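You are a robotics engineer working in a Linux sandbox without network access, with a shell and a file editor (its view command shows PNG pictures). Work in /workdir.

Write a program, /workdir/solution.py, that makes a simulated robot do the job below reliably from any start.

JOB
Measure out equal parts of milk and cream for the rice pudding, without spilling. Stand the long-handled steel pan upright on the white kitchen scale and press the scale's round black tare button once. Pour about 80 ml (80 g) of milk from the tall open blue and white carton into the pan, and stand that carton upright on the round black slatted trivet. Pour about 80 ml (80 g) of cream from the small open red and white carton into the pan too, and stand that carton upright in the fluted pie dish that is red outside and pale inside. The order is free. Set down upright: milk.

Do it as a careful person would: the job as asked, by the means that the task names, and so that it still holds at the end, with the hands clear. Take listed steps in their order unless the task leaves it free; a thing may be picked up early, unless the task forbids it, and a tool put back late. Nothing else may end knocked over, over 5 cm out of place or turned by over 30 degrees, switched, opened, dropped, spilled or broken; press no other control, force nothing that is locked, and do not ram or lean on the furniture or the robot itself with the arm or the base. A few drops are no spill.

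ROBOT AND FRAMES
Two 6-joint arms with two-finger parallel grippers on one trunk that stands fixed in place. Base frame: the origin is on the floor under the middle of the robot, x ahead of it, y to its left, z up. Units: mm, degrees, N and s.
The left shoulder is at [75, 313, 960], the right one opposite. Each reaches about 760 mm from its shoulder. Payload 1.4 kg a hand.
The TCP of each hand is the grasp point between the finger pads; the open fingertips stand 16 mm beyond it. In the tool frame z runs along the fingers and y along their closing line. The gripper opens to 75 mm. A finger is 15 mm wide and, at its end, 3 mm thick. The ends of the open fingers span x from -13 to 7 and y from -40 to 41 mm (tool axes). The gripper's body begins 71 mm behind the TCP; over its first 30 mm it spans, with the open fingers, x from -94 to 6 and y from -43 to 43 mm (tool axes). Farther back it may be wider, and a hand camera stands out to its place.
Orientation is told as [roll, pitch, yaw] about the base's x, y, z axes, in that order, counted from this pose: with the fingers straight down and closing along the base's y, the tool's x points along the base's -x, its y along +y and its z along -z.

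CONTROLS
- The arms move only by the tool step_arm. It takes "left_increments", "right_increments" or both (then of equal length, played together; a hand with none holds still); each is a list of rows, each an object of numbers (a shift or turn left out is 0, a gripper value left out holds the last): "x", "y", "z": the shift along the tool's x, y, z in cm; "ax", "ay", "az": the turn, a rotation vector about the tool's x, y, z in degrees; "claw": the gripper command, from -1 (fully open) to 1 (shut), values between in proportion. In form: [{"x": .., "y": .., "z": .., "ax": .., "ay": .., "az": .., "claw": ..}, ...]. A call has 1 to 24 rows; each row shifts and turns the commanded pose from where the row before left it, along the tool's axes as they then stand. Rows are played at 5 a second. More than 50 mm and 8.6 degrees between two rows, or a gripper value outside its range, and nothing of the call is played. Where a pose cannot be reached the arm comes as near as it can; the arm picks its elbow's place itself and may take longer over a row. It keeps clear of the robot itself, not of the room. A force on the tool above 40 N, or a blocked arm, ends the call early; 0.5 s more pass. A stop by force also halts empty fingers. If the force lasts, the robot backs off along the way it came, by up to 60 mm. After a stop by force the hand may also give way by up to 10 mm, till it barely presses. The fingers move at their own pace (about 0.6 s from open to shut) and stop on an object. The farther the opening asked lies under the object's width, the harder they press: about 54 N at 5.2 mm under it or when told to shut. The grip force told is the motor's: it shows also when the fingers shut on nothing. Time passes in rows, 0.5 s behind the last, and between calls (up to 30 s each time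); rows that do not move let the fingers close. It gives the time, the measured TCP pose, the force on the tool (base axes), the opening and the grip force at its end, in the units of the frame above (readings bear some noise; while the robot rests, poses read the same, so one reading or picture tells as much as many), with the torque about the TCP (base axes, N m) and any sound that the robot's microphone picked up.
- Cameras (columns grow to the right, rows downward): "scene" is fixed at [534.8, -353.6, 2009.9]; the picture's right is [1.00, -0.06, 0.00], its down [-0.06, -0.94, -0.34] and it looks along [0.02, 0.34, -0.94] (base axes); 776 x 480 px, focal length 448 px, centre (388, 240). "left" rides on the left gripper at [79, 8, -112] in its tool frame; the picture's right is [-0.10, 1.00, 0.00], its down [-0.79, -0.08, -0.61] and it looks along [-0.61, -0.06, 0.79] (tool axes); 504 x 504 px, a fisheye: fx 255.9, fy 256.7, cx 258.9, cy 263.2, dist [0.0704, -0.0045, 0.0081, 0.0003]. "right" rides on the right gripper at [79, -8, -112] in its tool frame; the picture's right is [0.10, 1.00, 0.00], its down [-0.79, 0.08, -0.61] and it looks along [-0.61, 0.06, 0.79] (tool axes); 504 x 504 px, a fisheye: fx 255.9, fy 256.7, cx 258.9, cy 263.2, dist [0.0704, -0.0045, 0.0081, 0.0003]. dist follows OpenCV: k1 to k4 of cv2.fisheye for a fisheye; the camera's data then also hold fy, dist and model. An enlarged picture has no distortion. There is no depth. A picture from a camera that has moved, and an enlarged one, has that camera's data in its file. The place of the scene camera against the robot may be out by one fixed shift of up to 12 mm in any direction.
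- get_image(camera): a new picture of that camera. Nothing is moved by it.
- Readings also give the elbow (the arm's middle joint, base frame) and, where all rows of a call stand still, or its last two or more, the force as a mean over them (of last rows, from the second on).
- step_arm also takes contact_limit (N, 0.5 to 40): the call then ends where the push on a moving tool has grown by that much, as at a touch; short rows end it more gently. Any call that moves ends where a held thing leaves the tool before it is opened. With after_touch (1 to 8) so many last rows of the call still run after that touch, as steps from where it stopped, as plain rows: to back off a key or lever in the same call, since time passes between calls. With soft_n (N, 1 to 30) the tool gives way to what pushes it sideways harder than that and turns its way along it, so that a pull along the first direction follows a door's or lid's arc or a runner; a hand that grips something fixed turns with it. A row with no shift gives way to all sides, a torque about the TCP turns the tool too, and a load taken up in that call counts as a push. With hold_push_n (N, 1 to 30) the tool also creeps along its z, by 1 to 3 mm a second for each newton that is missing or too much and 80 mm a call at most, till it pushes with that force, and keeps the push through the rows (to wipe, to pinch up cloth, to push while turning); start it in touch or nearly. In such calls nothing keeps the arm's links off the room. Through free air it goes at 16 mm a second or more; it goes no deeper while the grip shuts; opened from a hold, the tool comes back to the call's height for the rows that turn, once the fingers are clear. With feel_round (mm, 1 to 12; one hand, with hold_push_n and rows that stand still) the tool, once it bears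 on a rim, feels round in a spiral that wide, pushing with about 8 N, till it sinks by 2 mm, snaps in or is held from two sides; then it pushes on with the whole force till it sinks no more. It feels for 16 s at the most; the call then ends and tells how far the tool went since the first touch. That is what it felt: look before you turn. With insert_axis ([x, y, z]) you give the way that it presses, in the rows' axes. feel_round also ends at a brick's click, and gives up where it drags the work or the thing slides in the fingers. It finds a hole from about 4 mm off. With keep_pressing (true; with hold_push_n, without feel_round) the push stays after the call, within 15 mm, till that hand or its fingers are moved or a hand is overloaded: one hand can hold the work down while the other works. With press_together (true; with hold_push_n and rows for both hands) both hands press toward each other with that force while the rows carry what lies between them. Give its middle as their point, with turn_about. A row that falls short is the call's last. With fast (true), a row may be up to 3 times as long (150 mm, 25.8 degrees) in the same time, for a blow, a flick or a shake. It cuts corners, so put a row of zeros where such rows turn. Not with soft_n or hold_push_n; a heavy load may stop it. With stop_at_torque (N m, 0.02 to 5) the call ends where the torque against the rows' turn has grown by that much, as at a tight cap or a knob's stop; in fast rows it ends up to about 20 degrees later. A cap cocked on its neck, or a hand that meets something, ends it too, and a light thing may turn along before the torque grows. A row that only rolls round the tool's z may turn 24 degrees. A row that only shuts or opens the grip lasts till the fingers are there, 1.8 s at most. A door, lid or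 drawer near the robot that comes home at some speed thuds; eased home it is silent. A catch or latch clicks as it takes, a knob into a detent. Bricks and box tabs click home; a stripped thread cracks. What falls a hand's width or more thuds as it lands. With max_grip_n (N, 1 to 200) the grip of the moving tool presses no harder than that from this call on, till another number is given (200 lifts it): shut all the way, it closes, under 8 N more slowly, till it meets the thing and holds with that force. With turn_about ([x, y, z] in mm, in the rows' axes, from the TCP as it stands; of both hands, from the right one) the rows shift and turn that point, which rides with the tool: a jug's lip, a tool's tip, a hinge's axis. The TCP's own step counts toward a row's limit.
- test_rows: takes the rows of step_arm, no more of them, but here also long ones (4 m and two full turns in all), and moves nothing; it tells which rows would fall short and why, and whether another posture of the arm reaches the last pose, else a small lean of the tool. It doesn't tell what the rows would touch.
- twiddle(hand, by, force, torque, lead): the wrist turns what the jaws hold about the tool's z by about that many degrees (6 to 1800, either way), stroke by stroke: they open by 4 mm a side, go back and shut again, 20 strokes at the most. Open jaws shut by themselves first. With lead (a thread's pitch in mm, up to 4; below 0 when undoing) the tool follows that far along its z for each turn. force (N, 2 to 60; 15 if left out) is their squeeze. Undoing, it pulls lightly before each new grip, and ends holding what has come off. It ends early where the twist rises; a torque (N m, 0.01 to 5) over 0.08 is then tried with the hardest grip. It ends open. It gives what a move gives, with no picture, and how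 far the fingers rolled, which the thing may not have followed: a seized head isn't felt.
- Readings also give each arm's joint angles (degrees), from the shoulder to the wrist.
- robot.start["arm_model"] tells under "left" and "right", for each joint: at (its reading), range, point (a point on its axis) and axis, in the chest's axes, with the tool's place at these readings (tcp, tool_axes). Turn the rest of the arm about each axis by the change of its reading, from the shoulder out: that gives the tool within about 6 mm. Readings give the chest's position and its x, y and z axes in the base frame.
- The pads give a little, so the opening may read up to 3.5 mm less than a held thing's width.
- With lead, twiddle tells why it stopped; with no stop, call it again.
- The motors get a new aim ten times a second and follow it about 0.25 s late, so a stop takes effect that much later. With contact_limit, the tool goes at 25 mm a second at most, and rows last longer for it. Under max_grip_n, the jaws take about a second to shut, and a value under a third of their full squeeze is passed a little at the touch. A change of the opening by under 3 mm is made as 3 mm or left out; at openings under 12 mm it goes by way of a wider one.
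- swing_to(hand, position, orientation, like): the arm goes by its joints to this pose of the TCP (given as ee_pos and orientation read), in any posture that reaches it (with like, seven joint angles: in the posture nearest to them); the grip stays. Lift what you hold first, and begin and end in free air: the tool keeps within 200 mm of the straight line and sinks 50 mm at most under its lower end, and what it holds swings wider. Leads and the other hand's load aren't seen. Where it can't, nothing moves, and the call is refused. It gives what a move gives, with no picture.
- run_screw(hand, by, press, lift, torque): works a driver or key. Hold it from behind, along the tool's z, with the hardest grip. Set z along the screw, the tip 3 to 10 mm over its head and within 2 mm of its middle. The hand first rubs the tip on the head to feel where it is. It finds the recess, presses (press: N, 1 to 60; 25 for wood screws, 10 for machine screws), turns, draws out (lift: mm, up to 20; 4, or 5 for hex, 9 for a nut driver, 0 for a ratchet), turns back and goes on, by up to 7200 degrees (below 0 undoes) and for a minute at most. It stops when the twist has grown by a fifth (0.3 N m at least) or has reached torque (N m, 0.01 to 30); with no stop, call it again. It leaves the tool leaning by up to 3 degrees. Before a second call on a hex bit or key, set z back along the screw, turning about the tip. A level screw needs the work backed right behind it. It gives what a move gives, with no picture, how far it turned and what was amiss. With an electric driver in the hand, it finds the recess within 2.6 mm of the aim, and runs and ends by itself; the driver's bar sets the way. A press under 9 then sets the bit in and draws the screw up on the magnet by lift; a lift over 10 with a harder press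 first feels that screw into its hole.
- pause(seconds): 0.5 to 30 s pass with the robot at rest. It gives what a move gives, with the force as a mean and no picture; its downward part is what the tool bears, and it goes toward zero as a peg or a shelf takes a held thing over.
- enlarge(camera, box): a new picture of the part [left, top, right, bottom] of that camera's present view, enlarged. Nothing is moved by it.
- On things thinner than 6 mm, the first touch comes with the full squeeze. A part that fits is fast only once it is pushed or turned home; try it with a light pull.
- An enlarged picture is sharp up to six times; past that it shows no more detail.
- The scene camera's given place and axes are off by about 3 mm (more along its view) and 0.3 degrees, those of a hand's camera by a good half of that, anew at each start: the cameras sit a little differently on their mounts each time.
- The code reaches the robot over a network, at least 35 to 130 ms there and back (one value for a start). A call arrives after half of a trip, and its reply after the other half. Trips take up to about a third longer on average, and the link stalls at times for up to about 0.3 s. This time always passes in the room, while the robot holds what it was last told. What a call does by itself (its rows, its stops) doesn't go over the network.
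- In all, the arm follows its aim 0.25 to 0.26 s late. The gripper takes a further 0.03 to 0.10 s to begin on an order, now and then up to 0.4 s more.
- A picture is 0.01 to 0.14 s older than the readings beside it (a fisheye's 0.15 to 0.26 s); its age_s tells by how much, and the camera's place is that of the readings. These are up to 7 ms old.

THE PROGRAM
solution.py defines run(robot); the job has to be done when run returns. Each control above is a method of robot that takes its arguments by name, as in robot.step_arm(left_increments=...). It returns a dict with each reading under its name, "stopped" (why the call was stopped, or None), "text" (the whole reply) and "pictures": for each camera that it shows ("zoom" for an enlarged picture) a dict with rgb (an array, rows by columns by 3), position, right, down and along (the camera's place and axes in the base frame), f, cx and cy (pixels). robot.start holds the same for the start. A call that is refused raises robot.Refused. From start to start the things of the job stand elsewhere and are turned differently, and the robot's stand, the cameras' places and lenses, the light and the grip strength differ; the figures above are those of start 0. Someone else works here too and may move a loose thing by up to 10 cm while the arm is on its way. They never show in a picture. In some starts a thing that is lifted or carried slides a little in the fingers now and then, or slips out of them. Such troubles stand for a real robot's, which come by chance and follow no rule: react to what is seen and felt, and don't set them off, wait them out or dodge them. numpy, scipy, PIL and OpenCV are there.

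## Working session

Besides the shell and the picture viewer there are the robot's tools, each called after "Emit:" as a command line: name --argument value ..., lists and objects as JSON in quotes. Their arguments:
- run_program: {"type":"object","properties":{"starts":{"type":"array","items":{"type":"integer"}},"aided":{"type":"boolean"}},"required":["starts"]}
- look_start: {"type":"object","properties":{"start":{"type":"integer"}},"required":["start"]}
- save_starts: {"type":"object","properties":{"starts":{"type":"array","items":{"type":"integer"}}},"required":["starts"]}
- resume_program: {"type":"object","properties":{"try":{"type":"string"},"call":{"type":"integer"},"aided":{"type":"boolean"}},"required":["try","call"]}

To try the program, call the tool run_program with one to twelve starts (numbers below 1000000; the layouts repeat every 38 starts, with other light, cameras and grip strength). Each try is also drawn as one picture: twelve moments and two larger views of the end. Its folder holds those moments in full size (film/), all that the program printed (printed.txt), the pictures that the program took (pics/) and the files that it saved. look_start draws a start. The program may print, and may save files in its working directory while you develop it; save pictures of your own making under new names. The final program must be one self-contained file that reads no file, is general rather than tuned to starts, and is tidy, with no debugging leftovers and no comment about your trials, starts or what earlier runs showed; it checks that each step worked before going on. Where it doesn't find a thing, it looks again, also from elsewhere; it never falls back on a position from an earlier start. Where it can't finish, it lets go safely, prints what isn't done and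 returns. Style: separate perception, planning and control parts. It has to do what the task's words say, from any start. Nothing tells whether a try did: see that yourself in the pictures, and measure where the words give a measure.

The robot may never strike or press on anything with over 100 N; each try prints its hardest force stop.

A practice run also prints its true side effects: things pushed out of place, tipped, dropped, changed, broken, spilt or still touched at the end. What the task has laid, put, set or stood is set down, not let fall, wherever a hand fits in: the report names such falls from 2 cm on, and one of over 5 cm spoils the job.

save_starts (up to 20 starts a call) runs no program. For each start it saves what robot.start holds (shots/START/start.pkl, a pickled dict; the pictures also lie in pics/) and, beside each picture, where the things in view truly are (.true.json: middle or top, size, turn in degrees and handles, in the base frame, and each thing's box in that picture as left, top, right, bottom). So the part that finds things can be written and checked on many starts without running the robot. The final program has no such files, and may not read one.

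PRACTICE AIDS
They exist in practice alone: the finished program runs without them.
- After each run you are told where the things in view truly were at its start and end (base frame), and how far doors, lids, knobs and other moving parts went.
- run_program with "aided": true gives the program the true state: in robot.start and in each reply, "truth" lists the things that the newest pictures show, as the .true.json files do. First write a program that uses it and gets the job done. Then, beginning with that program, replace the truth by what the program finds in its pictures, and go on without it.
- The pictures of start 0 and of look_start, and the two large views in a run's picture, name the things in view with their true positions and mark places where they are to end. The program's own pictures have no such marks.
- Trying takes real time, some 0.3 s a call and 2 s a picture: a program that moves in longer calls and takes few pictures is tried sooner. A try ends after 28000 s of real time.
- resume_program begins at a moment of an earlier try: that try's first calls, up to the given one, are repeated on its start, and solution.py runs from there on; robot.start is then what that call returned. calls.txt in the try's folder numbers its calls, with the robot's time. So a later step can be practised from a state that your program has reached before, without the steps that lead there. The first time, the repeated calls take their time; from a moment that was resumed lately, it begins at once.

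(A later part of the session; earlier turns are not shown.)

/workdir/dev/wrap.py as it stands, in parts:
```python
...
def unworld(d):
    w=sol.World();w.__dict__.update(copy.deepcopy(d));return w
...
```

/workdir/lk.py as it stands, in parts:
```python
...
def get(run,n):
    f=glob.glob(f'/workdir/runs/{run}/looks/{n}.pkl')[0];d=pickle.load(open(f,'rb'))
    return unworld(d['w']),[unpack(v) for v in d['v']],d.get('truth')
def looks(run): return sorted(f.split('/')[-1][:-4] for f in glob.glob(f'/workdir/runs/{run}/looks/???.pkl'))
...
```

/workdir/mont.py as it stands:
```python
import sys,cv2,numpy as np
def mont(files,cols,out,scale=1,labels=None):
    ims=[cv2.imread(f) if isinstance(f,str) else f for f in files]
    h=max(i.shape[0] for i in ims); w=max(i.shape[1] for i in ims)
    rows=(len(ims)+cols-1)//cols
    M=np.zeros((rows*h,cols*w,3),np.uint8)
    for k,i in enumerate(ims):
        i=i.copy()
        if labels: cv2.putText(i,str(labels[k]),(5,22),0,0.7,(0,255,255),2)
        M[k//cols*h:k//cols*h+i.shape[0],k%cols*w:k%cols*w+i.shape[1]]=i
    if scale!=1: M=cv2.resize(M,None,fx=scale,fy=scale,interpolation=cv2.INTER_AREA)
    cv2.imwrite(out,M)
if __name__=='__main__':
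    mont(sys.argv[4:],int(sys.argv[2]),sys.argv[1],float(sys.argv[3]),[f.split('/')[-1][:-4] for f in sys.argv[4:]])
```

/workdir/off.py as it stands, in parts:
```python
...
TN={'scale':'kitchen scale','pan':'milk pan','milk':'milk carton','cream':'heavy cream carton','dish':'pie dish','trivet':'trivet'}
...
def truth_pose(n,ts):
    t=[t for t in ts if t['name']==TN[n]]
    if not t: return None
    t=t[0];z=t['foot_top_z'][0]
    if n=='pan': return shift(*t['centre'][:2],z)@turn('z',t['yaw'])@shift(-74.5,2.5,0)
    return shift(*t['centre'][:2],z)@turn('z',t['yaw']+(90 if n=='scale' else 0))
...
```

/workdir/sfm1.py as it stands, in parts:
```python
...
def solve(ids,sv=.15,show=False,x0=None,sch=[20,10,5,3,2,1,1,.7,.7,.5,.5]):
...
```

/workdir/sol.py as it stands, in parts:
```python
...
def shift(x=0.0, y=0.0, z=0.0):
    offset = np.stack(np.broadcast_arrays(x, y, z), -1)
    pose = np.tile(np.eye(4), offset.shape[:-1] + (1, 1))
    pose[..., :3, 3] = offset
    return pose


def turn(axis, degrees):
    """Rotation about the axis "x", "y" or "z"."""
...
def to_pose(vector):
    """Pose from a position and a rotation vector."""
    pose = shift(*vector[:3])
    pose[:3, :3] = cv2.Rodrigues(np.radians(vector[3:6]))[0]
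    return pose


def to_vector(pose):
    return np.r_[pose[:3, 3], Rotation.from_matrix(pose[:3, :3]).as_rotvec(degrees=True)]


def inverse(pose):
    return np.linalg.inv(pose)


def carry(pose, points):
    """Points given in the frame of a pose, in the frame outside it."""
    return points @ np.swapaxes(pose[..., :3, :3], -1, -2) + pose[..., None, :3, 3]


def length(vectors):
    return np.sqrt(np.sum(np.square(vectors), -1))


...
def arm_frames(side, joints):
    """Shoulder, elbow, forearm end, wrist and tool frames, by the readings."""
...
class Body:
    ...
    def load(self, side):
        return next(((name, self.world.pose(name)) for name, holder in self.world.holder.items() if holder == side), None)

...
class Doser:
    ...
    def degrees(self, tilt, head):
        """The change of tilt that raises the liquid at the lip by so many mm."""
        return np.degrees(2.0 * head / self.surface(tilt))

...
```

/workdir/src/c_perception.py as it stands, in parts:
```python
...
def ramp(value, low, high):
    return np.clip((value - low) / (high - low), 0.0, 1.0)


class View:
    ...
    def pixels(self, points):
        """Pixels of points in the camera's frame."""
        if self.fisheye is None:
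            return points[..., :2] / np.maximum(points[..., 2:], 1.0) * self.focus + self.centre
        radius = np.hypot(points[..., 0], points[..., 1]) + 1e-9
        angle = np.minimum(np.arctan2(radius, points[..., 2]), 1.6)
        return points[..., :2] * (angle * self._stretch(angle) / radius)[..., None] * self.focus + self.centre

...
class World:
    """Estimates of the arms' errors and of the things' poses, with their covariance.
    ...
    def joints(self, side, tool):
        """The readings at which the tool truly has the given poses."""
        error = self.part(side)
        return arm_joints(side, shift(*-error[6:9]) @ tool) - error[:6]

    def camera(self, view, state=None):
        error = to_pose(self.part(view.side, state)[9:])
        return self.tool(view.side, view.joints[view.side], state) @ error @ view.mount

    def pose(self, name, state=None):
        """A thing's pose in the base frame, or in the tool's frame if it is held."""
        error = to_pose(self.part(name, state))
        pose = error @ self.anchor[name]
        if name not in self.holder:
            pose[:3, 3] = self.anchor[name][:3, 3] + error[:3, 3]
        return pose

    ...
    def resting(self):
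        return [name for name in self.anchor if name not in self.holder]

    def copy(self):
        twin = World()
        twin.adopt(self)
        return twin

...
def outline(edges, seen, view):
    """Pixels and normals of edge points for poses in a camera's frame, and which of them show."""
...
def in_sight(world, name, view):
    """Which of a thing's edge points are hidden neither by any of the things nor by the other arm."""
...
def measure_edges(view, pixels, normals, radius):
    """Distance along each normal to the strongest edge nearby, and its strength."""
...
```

```bash
cd /workdir; cat dev/wrap.py; cat t5.py lk.py lg.sh
```

```text
"""dev wrapper: logs to log.txt, pickles looks and job snapshots"""
import sys,os,time,pickle,traceback,copy
sys.path.insert(0,'/workdir')
import numpy as np,cv2
import importlib
sol=importlib.import_module(os.environ.get('SOL','sol'))
from sol import *
from off import truth_pose,TN
np.set_printoptions(precision=1,suppress=True,linewidth=220)
S=type('S',(),dict(n=0,t=0,truth=[],f=None,job=None,k=0,fits=[]))()
def log(*a):
    print('%3d %5.1f'%(S.n,S.t),*a,file=S.f,flush=True)
class Rob:
    def __init__(s,r): s.r=r;s.start=r.start;s.Refused=r.Refused
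    def __getattr__(s,k):
        f=getattr(s.r,k)
        def g(**kw):
            rep=f(**kw);S.n+=1;S.t=rep.get('time',S.t)
            if rep.get('truth') and k=='get_image': S.truth=rep['truth']+S.truth[:40]
            if rep.get('stopped'): log('STOPPED',rep['stopped'],rep['text'][:400])
            t=rep.get('text','')
            for l in t.split('\n'):
                if 'sound' in l.lower() or 'heard' in l.lower(): log('SOUND',l[:200])
            S.last=rep
            return rep
        return g
def pack(v):
    d=dict(v.__dict__);d['_maps']={};d['rgb']=cv2.imencode('.png',v.rgb.astype('uint8'),[cv2.IMWRITE_PNG_COMPRESSION,1])[1];return d
def unpack(d):
    v=sol.View.__new__(sol.View);v.__dict__.update(d);v.rgb=cv2.imdecode(d['rgb'],1);return v
def wstate(w): return dict(mean=w.mean.copy(),covariance=w.covariance.copy(),anchor=dict(w.anchor),holder=dict(w.holder))
def unworld(d):
    w=sol.World();w.__dict__.update(copy.deepcopy(d));return w
def hook(obj,name,before=None,after=None):
    f=getattr(obj,name)
    def g(*a,**k):
        if before: before(*a,**k)
        r=f(*a,**k)
        if after: after(r,*a,**k)
        return r
    setattr(obj,name,g)
def ps(P): return '[%.0f %.0f %.0f|%.0f l%.1f]'%(*P[:3,3],heading(P[:3,0]),lean(P))
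def hs(P): return '(%.0f %.0f %.0f|%.0f %.0f %.0f)'%tuple(hand_state(P))
def install():
    cv2.setNumThreads(1)
    os.makedirs('looks',exist_ok=True)
    J,B=sol.Job,sol.Body
    def views_after(r,b):
        S.views=r;S.vn=S.n
        pickle.dump(dict(w=wstate(b.world),v=[pack(v) for v in r],truth=S.truth,t=S.t),open('looks/%03d.pkl'%S.n,'wb'))
    hook(B,'views',after=views_after)
    def cu(r,b,*a):
        if r is not None: pickle.dump(dict(w=wstate(b.world),v=[pack(r)],t=S.t),open('looks/%03dz.pkl'%S.n,'wb'))
    hook(B,'close_up',after=cu)
    hook(sol,'align',after=lambda r,w,n,v,*a:S.fits.append((n,r[1],r[2])))
    def printed(r,w,n,*a): S.fits.append(('PRINT',0,float(r)))
    hook(sol,'follow_print',after=printed)
    def fits():
        o='';last=None
        for n,c,s in S.fits:
            o+=(' %s %d:'%(n[:3],c) if n!=last else '/')+'%.0f'%(100*s);last=n
        S.fits=[];return o
    look=J.look
    def look2(j,*a,**k):
        w=j.world;S.fits=[];w0=w.copy();t0=time.process_time()
        try: return look(j,*a,**k)
        finally:
            o=''
            for n in w.anchor:
                if n not in w0.anchor: continue
                d=to_vector(inverse(w0.pose(n))@w.pose(n))
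                if length(d[:3])>2 or length(d[3:] if MODELS[n].symmetry else d[3:5])>1.5: o+=' D%s%s'%(n[:3],d)
            for h in SIDES:
                q=j.body.arms[h].joints;d=w.tool(h,q)[:3,3]-w0.tool(h,q)[:3,3]
                if length(d)>1.5: o+=' D%s%s'%(h[0],d)
            for n,h in w.holder.items():
                P=w.tool(h,j.body.arms[h].joints)@w.pose(n);T=truth_pose(n,S.truth);t=[t for t in S.truth if t['name']==TN[n]]
                o+=' held'+ps(P)+' F%.1f gap%.1f'%(j.body.arms[h].force,j.body.arms[h].gap)+(' true tilt %s'%t[0].get('tilt') if t else '')
            log('  look',fits(),o,'cpu%.1f'%(time.process_time()-t0))
    J.look=look2
    def snap(j):
        d={k:v for k,v in j.__dict__.items() if k not in('world','body')}
        pickle.dump(dict(job=d,w=wstate(j.world),arms=j.body.arms,mounts=j.body.mounts,lenses={h:pack(v) for h,v in j.body.lenses.items()}),open('looks/%03ds.pkl'%S.n,'wb'))
    hook(J,'step',before=snap)
    def surveyed(r,j):
        w=j.world;log('survey',fits())
        for h in SIDES: log(' ',h,w.part(h)[:9])
        log(' ',*[n+ps(w.pose(n))+(ps(truth_pose(n,S.truth)) if truth_pose(n,S.truth) is not None else '') for n in w.anchor])
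    hook(J,'survey',after=surveyed)
    import fcntl,ctypes,gc
    def lock(*a): S.lock=open('/tmp/survey%d.lock'%(os.getpid()%2),'w');fcntl.flock(S.lock,fcntl.LOCK_EX)
    def unlock(*a): gc.collect();ctypes.CDLL('libc.so.6').malloc_trim(0);S.lock.close()
    hook(sol,'calibrate',before=lock);hook(J,'survey',after=unlock)
    for n in('take','tare','find','park','let_go'): hook(J,n,before=lambda j,*a,n=n,**k:log(n.upper(),*[x for x in a if isinstance(x,str)]))
    hook(J,'find',after=lambda r,j,*a:log('  found',fits()))
    hook(J,'leave',before=lambda j,n,s,p:log('LEAVE',n,s,ps(p())))
    hook(J,'pour',before=lambda j,n,w,l,*a:log('POUR',n,w,l))
    hook(J,'weigh',after=lambda r,j,*a:log('  weigh',r))
    hook(sol,'route',after=lambda r,room,*a:log('  route',room.side,*['(%.0f %.0f %.0f|%.0f %.0f %.0f)'%tuple(x) for x in r]))
    hook(sol,'plan_grip',after=lambda r,*a:log('  grip %.1f'%r[0],r[1],hs(r[2]) if r[1] else ''))
    for n in('plan_pour','plan_stand','plan_spot'): pass
    hook(B,'set_gap',after=lambda r,b,h,g,*a,**k:log('  gap',h,g,b.arms[h].gap) if g==0 else None)
    def trimmed(r,b,h,*a,**k):
        A=b.arms[h];log('  trim',h,'off',b.world.tool(h,A.joints)[:3,3]-b.tool(h)[:3,3],'bias',A.bias,'F%.1f'%A.force)
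    hook(B,'trim',after=trimmed)
    def borne(r,b,h,*a,**k):
        A=b.arms[h];log('  bear',h,'off',b.world.tool(h,A.joints)[:3,3]-b.tool(h)[:3,3],'F%.1f'%A.force)
    hook(B,'bear',after=borne)
    hook(sol.Doser,'step',after=lambda r,d,t,*a:log('    tilt %.1f g %s rate %.1f step %.2f'%(t,d.grams,d.rate,r)))
    oi=sol.Setback.__init__
    def init(s,*a): log('!!!',type(s).__name__,*a);Exception.__init__(s,*a)
    sol.Setback.__init__=init
    hook(J,'__init__',after=lambda r,j,*a:setattr(S,'job',j))
def run(robot,resume=None):
    S.f=open('log.txt','w');install();t0=time.process_time()
    r=Rob(robot)
    if resume:
        d=pickle.load(open(resume,'rb'));S.n=int(resume.split('/')[-1][:3])
        def init(j,robot):
            j.world=unworld(d['w']);j.__dict__.update(d['job']);b=j.body=sol.Body.__new__(sol.Body)
            b.robot,b.world,b.time,b.arms,b.mounts=robot,j.world,0,d['arms'],d['mounts'];b.lenses={h:unpack(v) for h,v in d['lenses'].items()};S.job=j
        sol.Job.__init__=init;sol.Job.survey=lambda j:None
    try: sol.run(r)
    except Exception:
        log(traceback.format_exc());print(traceback.format_exc()[-600:])
    log('END cpu %.0f'%(time.process_time()-t0),S.job.poured)
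from lk import *
from off import errs
from scipy.optimize import least_squares
def survey(run):
    D=[get(run,n) for n in looks(run)[:7]]
    return sum([d[1] for d in D],[]),{n:truth_pose(n,sum([d[2] for d in D],[])) for n in TN}
if __name__=='__main__':
  for s in sys.argv[1:]:
    V,T=survey('015_start'+s);w=World();q=calibrate(w,V);print(s,'inl %.2f'%q,w.part('left')[:9],w.part('right')[:9])
    F=[features(v) for v in V];E={}
    for i,j in itertools.combinations(range(14),2):
        r=match(F[i],F[j])
        if len(r)>=10: E[i,j]=r
    C0=np.array([w.camera(v) for v in V]);num=np.repeat(list(E),[len(r) for r in E.values()],0);rays=np.vstack(list(E.values()))
    def miss(x):
        C=np.array([c@to_pose(np.r_[0,0,0,y]) for c,y in zip(C0,x.reshape(-1,3))])[num];d=np.einsum('nkij,nkj->nki',C[...,:3,:3],rays);n=np.cross((C[:,0]-C[:,1])[:,None,:3,3],d)
        return np.sum(n[:,0]*d[:,1],1)/np.sqrt((n**2).sum((1,2))+1)*256
    m=miss(np.zeros(42));print('  inl/view',[int(100*np.mean(abs(m[(num==k).any(1)])<1)) for k in range(14)],[int((num==k).any(1).sum()) for k in range(14)])
    f=least_squares(lambda x:np.r_[miss(x),x*3],np.zeros(42),loss='cauchy',f_scale=.7,max_nfev=15);print('  rot',length(f.x.reshape(-1,3)).round(2).tolist(),'%.2f'%np.mean(abs(f.fun)<1))
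"""look at recorded looks"""
import sys;sys.path.insert(0,'/workdir/dev')
from wrap import *
from off import draw
from crop import crop
from mont import mont
import glob
def get(run,n):
    f=glob.glob(f'/workdir/runs/{run}/looks/{n}.pkl')[0];d=pickle.load(open(f,'rb'))
    return unworld(d['w']),[unpack(v) for v in d['v']],d.get('truth')
def looks(run): return sorted(f.split('/')[-1][:-4] for f in glob.glob(f'/workdir/runs/{run}/looks/???.pkl'))
if __name__=='__main__':
    run=sys.argv[1];ims=[]
    for a in sys.argv[2:]:
        n,*rest=a.split(':');w,V,T=get(run,n)
        for v in V:
            if rest and rest[0] and v.side[0] not in rest[0]: continue
            if len(rest)>1:
                im=crop(w,v,rest[1],400)
                if im is None: continue
            else: im=draw(w,v,list(w.anchor))[::-1,::-1].copy()
            cv2.putText(im,n+v.side[0],(5,20),0,.6,(0,255,255),2);ims.append(im)
    mont(ims,min(len(ims),3),'v/a.png')
#!/bin/bash
# lg.sh run from to : brief log
awk -v a=${2:-0} -v b=${3:-9999} '$1>=a && $1<=b' /workdir/runs/$1/log.txt | grep -v -e '  tilt ' -e ' gap left\| gap right' | sed -e 's/ cpu[0-9.]*$//' -e 's/  */ /g' -e 's/\. / /g' -e 's/\[ /[/g' -e 's/ -\?0 -\?0 -\?0 \?\]/]/g' | cut -c1-${W:-230}
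```

```bash
cd /workdir; cat off.py | head -60; cat crop.py; ls runs; ls runs/015_start0/looks | wc -l; du -sh runs; df -h . | tail -1
```

```text
from sol import *
import pickle,time,sys
from mont import mont
np.set_printoptions(precision=2,suppress=True,linewidth=200)
TN={'scale':'kitchen scale','pan':'milk pan','milk':'milk carton','cream':'heavy cream carton','dish':'pie dish','trivet':'trivet'}
def read_pose(r,h):
    T=shift(*r[h+'_ee_pos']);T[:3,:3]=Rotation.from_euler('xyz',r[h+'_orientation'],degrees=True).as_matrix()@np.diag([-1.,1,-1]);return T
def truth_pose(n,ts):
    t=[t for t in ts if t['name']==TN[n]]
    if not t: return None
    t=t[0];z=t['foot_top_z'][0]
    if n=='pan': return shift(*t['centre'][:2],z)@turn('z',t['yaw'])@shift(-74.5,2.5,0)
    return shift(*t['centre'][:2],z)@turn('z',t['yaw']+(90 if n=='scale' else 0))
def load(s):
    st,log=pickle.load(open(f'runs/013_start{s}/log.pkl','rb'))
    M={h:inverse(read_pose(st,h))@camera_pose(st['pictures'][h]) for h in SIDES}
    V=[View(h,r['pictures'][h],M[h],{k:arm_joints(k,read_pose(a,k)) for k in SIDES},dict(left=75,right=75)) for h,a,r,c in log]
    ts=sum([r['truth'] for h,a,r,c in log],[])
    return V,{n:truth_pose(n,ts) for n in TN}
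def draw(w,v,names,k=1,state=None):
    im=cv2.resize((255*(v.rgb[...,::-1]/255)**.7).astype('uint8'),None,fx=k,fy=k,interpolation=cv2.INTER_CUBIC)
    for n in names:
        p,_,sh=outline(MODELS[n].edges,w.seen(n,v,state),v)
        for u in (p[sh]+.5)*k-.5: cv2.circle(im,(int(round(u[0])),int(round(u[1]))),1 if k>1 else 0,(0,255,0),-1)
    return im
def errs(w,T,names):
    A=np.array([w.pose(n)[:2,3] for n in names]);B=np.array([T[n][:2,3] for n in names]);a,b=A-A.mean(0),B-B.mean(0)
    th=np.degrees(np.arctan2((b[:,0]*a[:,1]-b[:,1]*a[:,0]).sum(),(a*b).sum()));e=a-b@turn('z',th)[:2,:2].T
    o=f'frame {A.mean(0)-B.mean(0)} {th:.1f} |'
    for n,x in zip(names,e):
        sy=MODELS[n].symmetry or 360;dy=(heading(w.pose(n)[:3,0])-heading(T[n][:3,0])-th+sy/2)%sy-sy/2
        o+=f' {n} {x[0]:.1f},{x[1]:.1f}'+(f',{dy:.1f}d' if MODELS[n].symmetry else '')
    return o
if __name__=='__main__':
  for s in sys.argv[1:]:
    V,T=load(s);w=World();t0=time.time();q=calibrate(w,V);t1=time.time()
    print(s,'inl %.2f'%q)
    o=''
    for n in MODELS:
        P=search(w,n,V,(600,0,900),(320,560));f=[best_fit(w,n,V,[p]) for p in P];o+=f' {n} '+'/'.join('%.2f'%x[1] for x in f)
        w.adopt(max(f,key=lambda x:x[1])[0])
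    print('  ',o,'t %.1f %.1f'%(t1-t0,time.time()-t1));print('  ',errs(w,T,[n for n in MODELS if T[n] is not None]))
    pickle.dump(w,open(f'v/w{s}.pkl','wb'))
from off import *
def crop(w,v,n,size=330,names=None):
    p,_,sh=outline(MODELS[n].edges,w.seen(n,v),v)
    if sh.sum()<8: return None
    c=(p.min(0)+p.max(0))/2;k=size/(np.ptp(p,axis=0).max()+16)
    im=cv2.warpAffine((255*(v.rgb[...,::-1]/255)**.6).astype('uint8'),np.array([[k,0,size/2-k*c[0]],[0,k,size/2-k*c[1]]]),(size,size),flags=cv2.INTER_CUBIC)
    for u in (p[sh]-c)*k+size/2: cv2.circle(im,(int(round(u[0])),int(round(u[1]))),1,(0,255,0),-1)
    return im[::-1,::-1].copy()
if __name__=='__main__':
    s=sys.argv[1];V,T=load(s);w=pickle.load(open(f'v/w{s}.pkl','rb'));ims=[]
    for n,ids in dict(scale=[6,7,5,0],pan=[6,4,0,8],dish=[7,5,1,6],milk=[6,7],cream=[7,1],trivet=[6,4,8,12]).items():
        for i in ids:
            im=crop(w,V[i],n);ims.append(im if im is not None else np.zeros((330,330,3),'uint8'))
    mont(ims,5,'v/a.png')
003_start0
004_start13
004_start2
004_start7
004_start9
005_start0
005_start13
006_start13
007_start13
008_start13
009_start13
010_start13
011_start13
012_start13
013_start0
013_start17
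013_start25
013_start27
013_start29
013_start36
013_start4
013_start7
014_start13
015_start0
015_start1
015_start16
015_start17
015_start25
015_start27
015_start3
015_start30
015_start36
015_start4
015_start7
015_start9
64
3.1G	runs
/dev/vda        252G  4.7G   77G   6% /
```

```bash
cd /workdir; cat > cam1.py <<'EOF'
"""true camera pose per view, from the true places of the things"""
from lk import *
def truthworld(w,ts):
    T={}
    for n in MODELS:
        t=[t for t in ts if t['name']==TN[n]]
        if t and n not in w.holder and abs(t[0].get('tilt',0) or 0)<1.5 and t[0]['foot_top_z'][0]<925: T[n]=truth_pose(n,ts)
    return T
def fitcam(C,v,T,w):
    P0=np.diag(1/np.square([15,15,15,2,2,2.]));x=np.zeros(6);sights={}
    for n in T: sights[n]=in_sight(w,n,v) if n in w.anchor else np.ones(len(MODELS[n].edges),bool)
    for radius in (9,7,5,4,3,3,2,2):
        H=np.zeros((6,6));g=np.zeros(6);cnt=hit=0;Cx=C@to_pose(x)
        for n,P in T.items():
            e=MODELS[n].edges;seen=inverse(Cx)@P;px,nr,sh=outline(e,seen,v);sh&=sights[n]
            if sh.sum()<6: continue
            pts,px,nr=e[sh,:3],px[sh],nr[sh];err,st=measure_edges(v,px,nr,radius)
            J=np.stack([np.sum((v.pixels(carry(inverse(C@to_pose(x+d))@P,pts))-px)*nr,1) for d in .01*np.eye(6)],1)/.01
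            di=1/np.exp(-cdist(px,px,'sqeuclidean')/6).sum(1);wt=di*ramp(st,4,25)/(1+(2*err/radius)**2)**2*min(1,25/di.sum())
            H+=J.T@(J*wt[:,None]);g+=J.T@(wt*err);cnt+=di.sum();hit+=di@((abs(err)<1.2)&(st>6))
        x=x+np.linalg.solve(H+P0,g-P0@x)
    return C@to_pose(x),H,cnt,hit/max(cnt,1)
if __name__=='__main__':
  for s in sys.argv[1:]:
    run='015_start'+s;L=looks(run);out=[];D=[pickle.load(open(f'runs/{run}/looks/{n}.pkl','rb')) for n in L];last={}
    for k,n in enumerate(L[:-1]):
        d=D[k];w=unworld(D[max(k+1,7)]['w']);w0=unworld(d['w']);ts=d['truth'] if k>6 else sum([x['truth'] for x in D[:7]],[])
        if w.holder!=w0.holder and k>6: w=w0
        T=truthworld(w,ts);ok=[m for m in T if m in w.resting() and length(w.pose(m)[:2,3]-T[m][:2,3])<45]
        if len(ok)<2: continue
        A=np.array([w.pose(m)[:2,3] for m in ok]);B=np.array([T[m][:2,3] for m in ok]);a,b=A-A.mean(0),B-B.mean(0)
        th=np.degrees(np.arctan2((a[:,0]*b[:,1]-a[:,1]*b[:,0]).sum(),(a*b).sum()));G=shift(*B.mean(0))@turn('z',th)@shift(*-A.mean(0))
        for v in map(unpack,d['v']):
            q=v.joints[v.side]
            if v.side in last and abs(last[v.side]-q).max()<.5: continue
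            last[v.side]=q
            C,H,c,h=fitcam(G@w.camera(v),v,T,w)
            held=[m for m,x in w0.holder.items() if x==v.side]
            out.append(dict(n=n,side=v.side,q=q,mount=v.mount,C=C,H=H,cnt=c,hit=h,held=held))
    pickle.dump(out,open(f'v/cam{s}.pkl','wb'));print(s,len(out),'good',sum(o['hit']>.65 and o['cnt']>60 for o in out))
EOF
(python cam1.py 0 30 4 7 1 3 > v/c1.txt 2>&1 &) ; time python cam1.py 16 27 9 17 25 36; sleep 20; cat v/c1.txt
```

```text
16 41 good 31
27 22 good 22
9 69 good 57
17 68 good 58
25 80 good 63
36 75 good 55
0 59 good 49
30 35 good 32
4 70 good 52
7 25 good 22
1 68 good 52
3 65 good 54
real	0m22.452s
user	0m21.686s
sys	0m0.534s
```

```bash
cd /workdir; cat > cam2.py <<'EOF'
from lk import *
def data(s,side): return [o for o in pickle.load(open(f'v/cam{s}.pkl','rb')) if o['side']==side and o['hit']>.6 and o['cnt']>60]
def sq(H):
    C=np.linalg.inv(H+1e-6*np.eye(6))+np.diag(np.square([.7,.7,.7,.08,.08,.08]));return np.linalg.cholesky(np.linalg.inv(C)).T
def m0(p,o): return shift(*p[6:9])@arm_frames(o['side'],o['q']+p[:6])[-1]@to_pose(p[9:15])@o['mount']
S0=np.array(World.ARM_SPREAD)
def fit(D,m,S):
    W=[sq(o['H']) for o in D]
    def res(p): return np.r_[np.concatenate([w@to_vector(inverse(o['C'])@m(p,o)) for o,w in zip(D,W)]),p/S]
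    f=least_squares(res,np.zeros(len(S)),loss='soft_l1',f_scale=2);r=f.fun[:6*len(D)].reshape(-1,6);return f.x,r
if __name__=='__main__':
  for s in sys.argv[1:]:
    for side in SIDES:
        D=data(s,side);p,r=fit(D,m0,S0);print(s,side,len(D),'rms %.2f'%np.sqrt((r**2).mean()),p)
EOF
python cam2.py 0 30 4 7 1 3 16 27 9 17 25 36
```

```text
0 left 31 rms 1.82 [-0.3  0.9  0.4  6.5 -0.9  0.8 24.9  0.1 -0.7 -3.9 -3.3  3.   0.2  0.   0. ]
0 right 19 rms 1.06 [ 0.6  0.9 -0.7  0.6  2.  -2.5 -0.7  2.3  3.   1.6  0.1 -3.5  0.  -0.1 -0. ]
30 left 22 rms 2.06 [ -0.1   1.3  -0.6  -1.8   0.4  -1.5 -12.   -1.8   7.9   1.3  -1.2   0.6   0.3  -0.2   0. ]
30 right 12 rms 2.56 [  0.9   0.9  -0.9  -6.8   2.4   1.1 -33.9  -1.6   6.4   0.2  -1.6  -0.4   0.   -0.1   0. ]
4 left 21 rms 1.38 [ 0.2  0.9 -0.2 -0.8  1.2 -0.9 -7.5 -2.4  5.7 -0.9 -0.6 -1.   0.2 -0.1  0. ]
4 right 38 rms 1.69 [ 0.7  0.5 -0.2  1.   1.1 -1.3  1.5 -0.7  2.  -4.   0.8  3.3  0.1 -0.1 -0. ]
7 left 16 rms 2.31 [-0.6  1.4 -0.2  1.7 -1.2 -0.3  3.2 -2.1  7.2  2.6  0.4 -1.4  0.1  0.1 -0. ]
7 right 7 rms 0.78 [-0.1  0.4 -0.7 -0.9 -0.7  3.  -8.2 -4.   4.2  0.1 -0.6 -0.9 -0.   0.   0. ]
1 left 28 rms 1.35 [-0.4  0.7 -0.  -0.2 -1.5 -1.2 -2.5  0.1  5.5  0.5  1.3 -1.5 -0.1  0.2 -0. ]
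1 right 28 rms 1.30 [-0.1  0.3  0.3  0.3 -0.8  1.7  2.1 -2.8  1.9 -2.4  0.4  1.1  0.2 -0.6 -0. ]
3 left 29 rms 1.37 [-0.4  0.4  0.2  2.6 -1.4 -1.1 10.   2.7  1.5 -0.1 -2.7  1.1  0.   0.1  0. ]
3 right 28 rms 1.24 [ 0.5  0.8 -0.7  2.2  1.7 -4.2  3.9  3.4 -0.4 -1.8 -0.2 -0.3  0.1 -0.5 -0. ]
16 left 27 rms 1.59 [ 0.1  0.9  0.   2.6  1.5 -6.2  7.5 -6.4  1.5  1.3  0.9  3.5  0.1  0.2 -0. ]
16 right 8 rms 0.67 [ -0.3   0.2  -0.4  -1.8  -1.    2.  -11.7  -4.    3.1   0.6  -0.4  -1.1  -0.   -0.    0. ]
27 left 15 rms 1.74 [-0.7  0.9 -0.5  3.9 -0.5 -5.1 11.2 -4.7 -0.1  3.9 -2.2  0.1  0.  -0.1  0. ]
27 right 7 rms 1.16 [ 0.4  0.2 -0.4  0.6  0.9 -0.1 -3.7 -0.2  1.6  1.7  0.6 -0.9 -0.  -0.2 -0. ]
9 left 33 rms 1.55 [ 0.4  1.3 -0.3 -0.5  1.5  3.2 -7.4  1.1  9.5  1.8  0.5  1.   0.2 -0.2 -0. ]
9 right 31 rms 2.01 [ 0.8  1.  -0.9  0.5  1.9  4.2  0.8 -3.8  1.2  2.2  0.  -5.   0.1 -0.4  0. ]
17 left 32 rms 1.66 [ 0.7  0.5  0.6  2.7  2.  -0.7 10.  -0.5  5.   1.9 -0.7  0.1  0.1 -0.   0. ]
17 right 30 rms 1.62 [-0.3  0.4 -0.2  3.  -1.9  0.9 12.2 -5.7 -1.7  1.6  0.3 -6.8 -0.  -0.1 -0. ]
25 left 39 rms 1.44 [-0.2  1.4 -1.1  0.3 -0.  -2.  -5.1 -1.5  6.4  0.2 -1.6  2.1  0.1  0.2  0. ]
25 right 34 rms 1.84 [ 0.2  1.  -0.2  2.6  0.1  0.   6.8 -3.1  6.4 -0.8  1.4  0.7 -0.3 -0.3 -0. ]
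36 left 35 rms 1.22 [ 0.2  0.6 -0.1  2.7 -0.1 -2.5 11.2  0.6  1.5  1.3 -2.  -1.8  0.1  0.3  0. ]
36 right 28 rms 1.23 [ -0.8   0.4  -0.2  -2.3  -2.2  -2.  -10.8   1.1   2.   -1.3   0.1  -3.2  -0.1  -0.2  -0. ]
```

```bash
cd /workdir; cat > cam3.py <<'EOF'
from cam2 import *
import scipy.sparse as sp
ST='0 30 4 7 1 3 16 27 9 17 25 36'.split()
MASS={'pan':.39,'milk':.17,'cream':.14}
def torques(o):
    def h(q):
        sh,el,fo,wr,tl=arm_frames(o['side'],q)
        z=1.3*carry(sh@turn('y',q[1]),np.array([[0,0,132.]]))[0,2]+.95*carry(el,np.array([[125,0,54.]]))[0,2]+.46*carry(fo,np.array([[50,0,10.]]))[0,2]+.4*wr[2,3]+.6*carry(tl,np.array([[-35,0,-95.]]))[0,2]
        for m in o['held']: z+=MASS[m]*carry(tl,np.array([[0,0,15.]]))[0,2]
        return z*9.81e-3
    q=o['q'];return -np.array([h(q+d)-h(q) for d in .01*np.eye(6)])/np.radians(.01)
ALL={(s,h):data(s,h) for s in ST for h in SIDES}
for D in ALL.values():
    for o in D: o['tau']=torques(o);o['W']=sq(o['H'])
def lin(D,m,S,p):
    def res(p): return np.concatenate([o['W']@to_vector(inverse(o['C'])@m(p,o)) for o in D])
    r=res(p);return r,np.stack([(res(p+d)-r)/.01 for d in .01*np.eye(len(p))],1)
def test(name,m,Sl,Sg,show=False):
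    """m(p,o) with p = local then global"""
    nl,ng=len(Sl),len(Sg);P={k:np.zeros(nl) for k in ALL};g=np.zeros(ng)
    for it in range(4):
        Hs=np.diag(1/np.square(Sg)) if ng else np.zeros((0,0));bs=-g/np.square(Sg);keep={};cost=0;rr=[];ev=0
        for k,D in ALL.items():
            r,J=lin(D,m,Sl,np.r_[P[k],g]);w=1/np.sqrt(1+(r/2)**2) if it else np.ones(len(r));rr.append(r)
            H=J.T@(J*w[:,None]);b=-J.T@(w*r);A=H[:nl,:nl]+np.diag(1/np.square(Sl));bl=b[:nl]-P[k]/np.square(Sl);B=H[:nl,nl:]
            Ai=np.linalg.inv(A);Hs=Hs+H[nl:,nl:]-B.T@Ai@B;bs=bs+b[nl:]-B.T@Ai@bl;keep[k]=Ai,bl,B
            ev+=np.sum(8*(np.sqrt(1+(r/2)**2)-1))+np.sum((P[k]/Sl)**2)+np.linalg.slogdet(A*np.outer(Sl,Sl))[1]
        if it==3: break
        dg=np.linalg.solve(Hs,bs) if ng else g;g=g+dg
        for k,(Ai,bl,B) in keep.items(): P[k]=P[k]+Ai@(bl-B@dg)
    print(name,'rms %.2f'%np.sqrt(np.mean(np.concatenate(rr)**2)),'evid %.0f'%ev,'g',g.round(3).tolist(),'sd',np.std(list(P.values()),0).round(2).tolist(),flush=True)
    if show:
        for (k,p),r in zip(P.items(),rr): print(k,'%.2f'%np.sqrt(np.mean(r**2)),p)
    return P,g
def cam(o,dq,p): return shift(*p[6:9])@arm_frames(o['side'],o['q']+dq)[-1]@to_pose(p[9:15])@o['mount']
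if __name__=='__main__':
    S1=S0.copy();S1[9:12]=2;S1[12:]=.2
    test('base',m0,S0,[]);test('base wide',m0,S1,[])
    test('flex',lambda p,o:cam(o,p[:6]+p[15:21]*o['tau'],p),S1,[1]*6)
    test('flex+play',lambda p,o:cam(o,p[:6]+p[15:21]*o['tau']+p[21:27]*np.tanh(o['tau']/.05),p),S1,[1]*12)
    test('gain',lambda p,o:cam(o,p[:6]+p[15:21]*(o['q']-[0,20,70,40,90,0])/60+p[21:27]*o['tau'],p),np.r_[S1,[.5]*6],[1]*6,True)
EOF
time python cam3.py
```

```text
base rms 1.60 evid 8482 g [] sd [0.47, 0.35, 0.42, 2.55, 1.36, 2.48, 11.42, 2.57, 2.8, 1.75, 1.18, 2.07, 0.11, 0.19, 0.01]
base wide rms 1.58 evid 8355 g [] sd [0.48, 0.35, 0.41, 2.54, 1.37, 2.48, 11.27, 2.53, 3.04, 2.2, 1.39, 2.67, 0.16, 0.22, 0.02]
flex rms 1.47 evid 7490 g [0.0, 0.043, 0.026, 0.135, 0.35, -1.999] sd [0.44, 0.25, 0.35, 2.6, 1.33, 2.45, 11.36, 2.42, 2.58, 2.06, 1.27, 2.58, 0.16, 0.2, 0.02]
flex+play rms 1.47 evid 7490 g [0.0, 0.043, 0.027, 0.129, 0.325, -1.446, 0.0, -0.004, -0.037, 0.615, 0.006, -0.046] sd [0.44, 0.25, 0.35, 2.6, 1.33, 2.45, 11.36, 2.42, 2.58, 2.06, 1.28, 2.58, 0.16, 0.2, 0.02]
gain rms 1.39 evid 7494 g [0.0, 0.045, 0.032, 0.072, 0.214, -1.082] sd [0.46, 0.32, 0.57, 2.54, 1.35, 2.44, 11.52, 2.29, 2.91, 2.13, 1.26, 2.63, 0.14, 0.16, 0.02, 0.24, 0.26, 0.16, 0.21, 0.38, 0.21]
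('0', 'left') 1.41 [-0.2 -0.   1.   6.4 -1.2  0.8 26.1  0.  -1.9 -6.1 -2.2  4.  -0.   0.   0.  -0.3  0.5  0.1  0.1 -0.4 -0.1]
('0', 'right') 0.93 [ 0.6  0.4 -0.8  0.8  2.  -2.5  1.2  2.3  0.5  1.1  0.6 -5.2  0.  -0.1 -0.  -0.  -0.2 -0.  -0.2  0.3  0.1]
('30', 'left') 1.47 [-0.1 -0.3  0.4 -1.9  0.6 -1.5 -7.  -3.3  4.4  0.7 -0.8 -0.5  0.4  0.   0.   0.4  0.1 -0.2 -0.1  0.5  0.4]
('30', 'right') 2.45 [  1.    0.5  -1.1  -6.6   2.5   1.1 -33.   -1.4   6.2   0.8  -2.4  -0.4   0.   -0.3   0.   -0.2  -0.6  -0.4  -0.3  -0.3  -0.7]
('4', 'left') 1.07 [ 0.4 -0.1  0.2 -0.7  1.3 -0.8 -5.5 -3.5  4.3 -2.3  0.4 -0.6  0.1 -0.1  0.  -0.3 -0.2 -0.3 -0.2 -0.6  0. ]
('4', 'right') 1.56 [ 0.6 -0.4  0.2  0.9  1.1 -1.3  3.8 -0.5  0.8 -4.7  1.2  3.6  0.1  0.1 -0.   0.2  0.2  0.1  0.1  0.1 -0. ]
('7', 'left') 1.82 [-0.5  0.5 -0.5  2.6 -1.1 -0.2  7.1 -1.5  3.5  1.3 -0.9 -1.7  0.  -0.1  0.   0.1 -0.1  0.  -0.3 -0.   0.2]
('7', 'right') 0.66 [ 0.  -0.  -0.5 -0.9 -0.6  3.  -7.4 -3.6  3.9 -0.5 -0.9 -1.6 -0.   0.1  0.  -0.1 -0.1 -0.1 -0.2 -0.2 -0.2]
('1', 'left') 1.14 [-0.4 -0.3  0.4 -0.  -1.3 -1.2 -0.2 -1.4  5.1 -0.3  2.1 -0.8  0.   0.1 -0.   0.  -0.1 -0.2 -0.2 -0.3  0.1]
('1', 'right') 1.16 [ 0.  -0.8  1.   0.  -0.8  1.7  4.9 -2.7 -0.9 -4.   0.5  0.5  0.2 -0.3  0.   0.2  0.1 -0.   0.1  0.4 -0.2]
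('3', 'left') 1.13 [-0.4 -0.5  0.5  2.7 -1.4 -1.  13.1  1.4 -0.2 -1.2 -2.   0.8  0.1  0.2  0.   0.2  0.2 -0.   0.1  0.3  0.1]
('3', 'right') 1.05 [ 0.6 -0.1 -0.7  2.2  1.8 -4.1  6.2  2.6 -3.5 -2.4  0.3 -0.5  0.2 -0.1 -0.   0.4 -0.  -0.  -0.2  0.6 -0.2]
('16', 'left') 1.25 [ 0.5  0.1  0.2  3.   1.6 -6.   9.2 -5.4  0.9  0.3  1.4  3.8 -0.  -0.1  0.  -0.5 -0.3 -0.4 -0.3 -0.5  0.1]
('16', 'right') 0.56 [ -0.3  -0.2  -0.6  -1.8  -0.9   2.  -10.7  -3.6   2.3   0.9  -0.5  -1.9  -0.1   0.    0.    0.2  -0.4  -0.2  -0.2   0.3  -0.1]
('27', 'left') 1.28 [-0.4  0.4 -0.1  3.6 -0.1 -4.9 12.8 -5.1 -0.3  2.1 -1.9 -0.2  0.2 -0.2  0.  -0.1  0.5  0.3  0.6 -0.1  0.1]
('27', 'right') 0.79 [ 0.4  0.  -0.5  0.3  1.  -0.  -3.5 -0.6  1.2  2.4  0.7 -1.6  0.  -0.1 -0.   0.5 -0.2 -0.   0.   1.1  0.1]
('9', 'left') 1.27 [ 0.4 -0.   0.5 -0.5  1.4  3.3 -3.7  1.   8.3  0.4  0.7  2.1 -0.  -0.  -0.   0.2  0.4  0.1  0.1 -0.2  0.1]
('9', 'right') 1.94 [ 0.6  0.  -0.2 -0.   1.8  4.1  3.4 -3.   1.1  1.9  0.  -5.6  0.1 -0.1  0.   0.5  0.1  0.2  0.4  0.5 -0.1]
('17', 'left') 1.50 [ 0.7 -0.3  0.9  2.8  2.  -0.7 11.9 -1.4  3.8  0.7 -0.3  0.1  0.2 -0.   0.   0.1 -0.  -0.1  0.  -0.2  0.3]
('17', 'right') 1.50 [-0.4 -0.6  0.4  3.  -1.9  0.9 14.5 -5.4 -2.   0.5  0.1 -5.8  0.  -0.1  0.   0.1 -0.  -0.1 -0.1 -0.2 -0. ]
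('25', 'left') 1.22 [-0.2  0.1 -0.6  0.4  0.1 -1.9 -2.1 -1.7  3.9 -0.9 -1.7  2.5  0.1  0.3  0.   0.2  0.   0.  -0.   0.1  0.2]
('25', 'right') 1.78 [ 0.2  0.1  0.2  2.5  0.1  0.   8.6 -2.9  6.3 -1.5  1.7  0.9 -0.3 -0.4 -0.   0.1 -0.1  0.1  0.2 -0.1  0.1]
('36', 'left') 1.13 [ 0.2 -0.2 -0.1  2.9 -0.2 -2.5 12.9  0.4 -0.   0.2 -1.7 -1.3 -0.   0.3  0.   0.1 -0.   0.  -0.1 -0.1  0.1]
('36', 'right') 1.20 [ -0.7  -0.2  -0.3  -2.2  -2.   -1.9 -10.1   1.1   0.7  -2.2   0.3  -2.8  -0.2  -0.2  -0.    0.   -0.3   0.   -0.1  -0.   -0.1]
real	0m45.781s
user	0m45.371s
sys	0m0.077s
```

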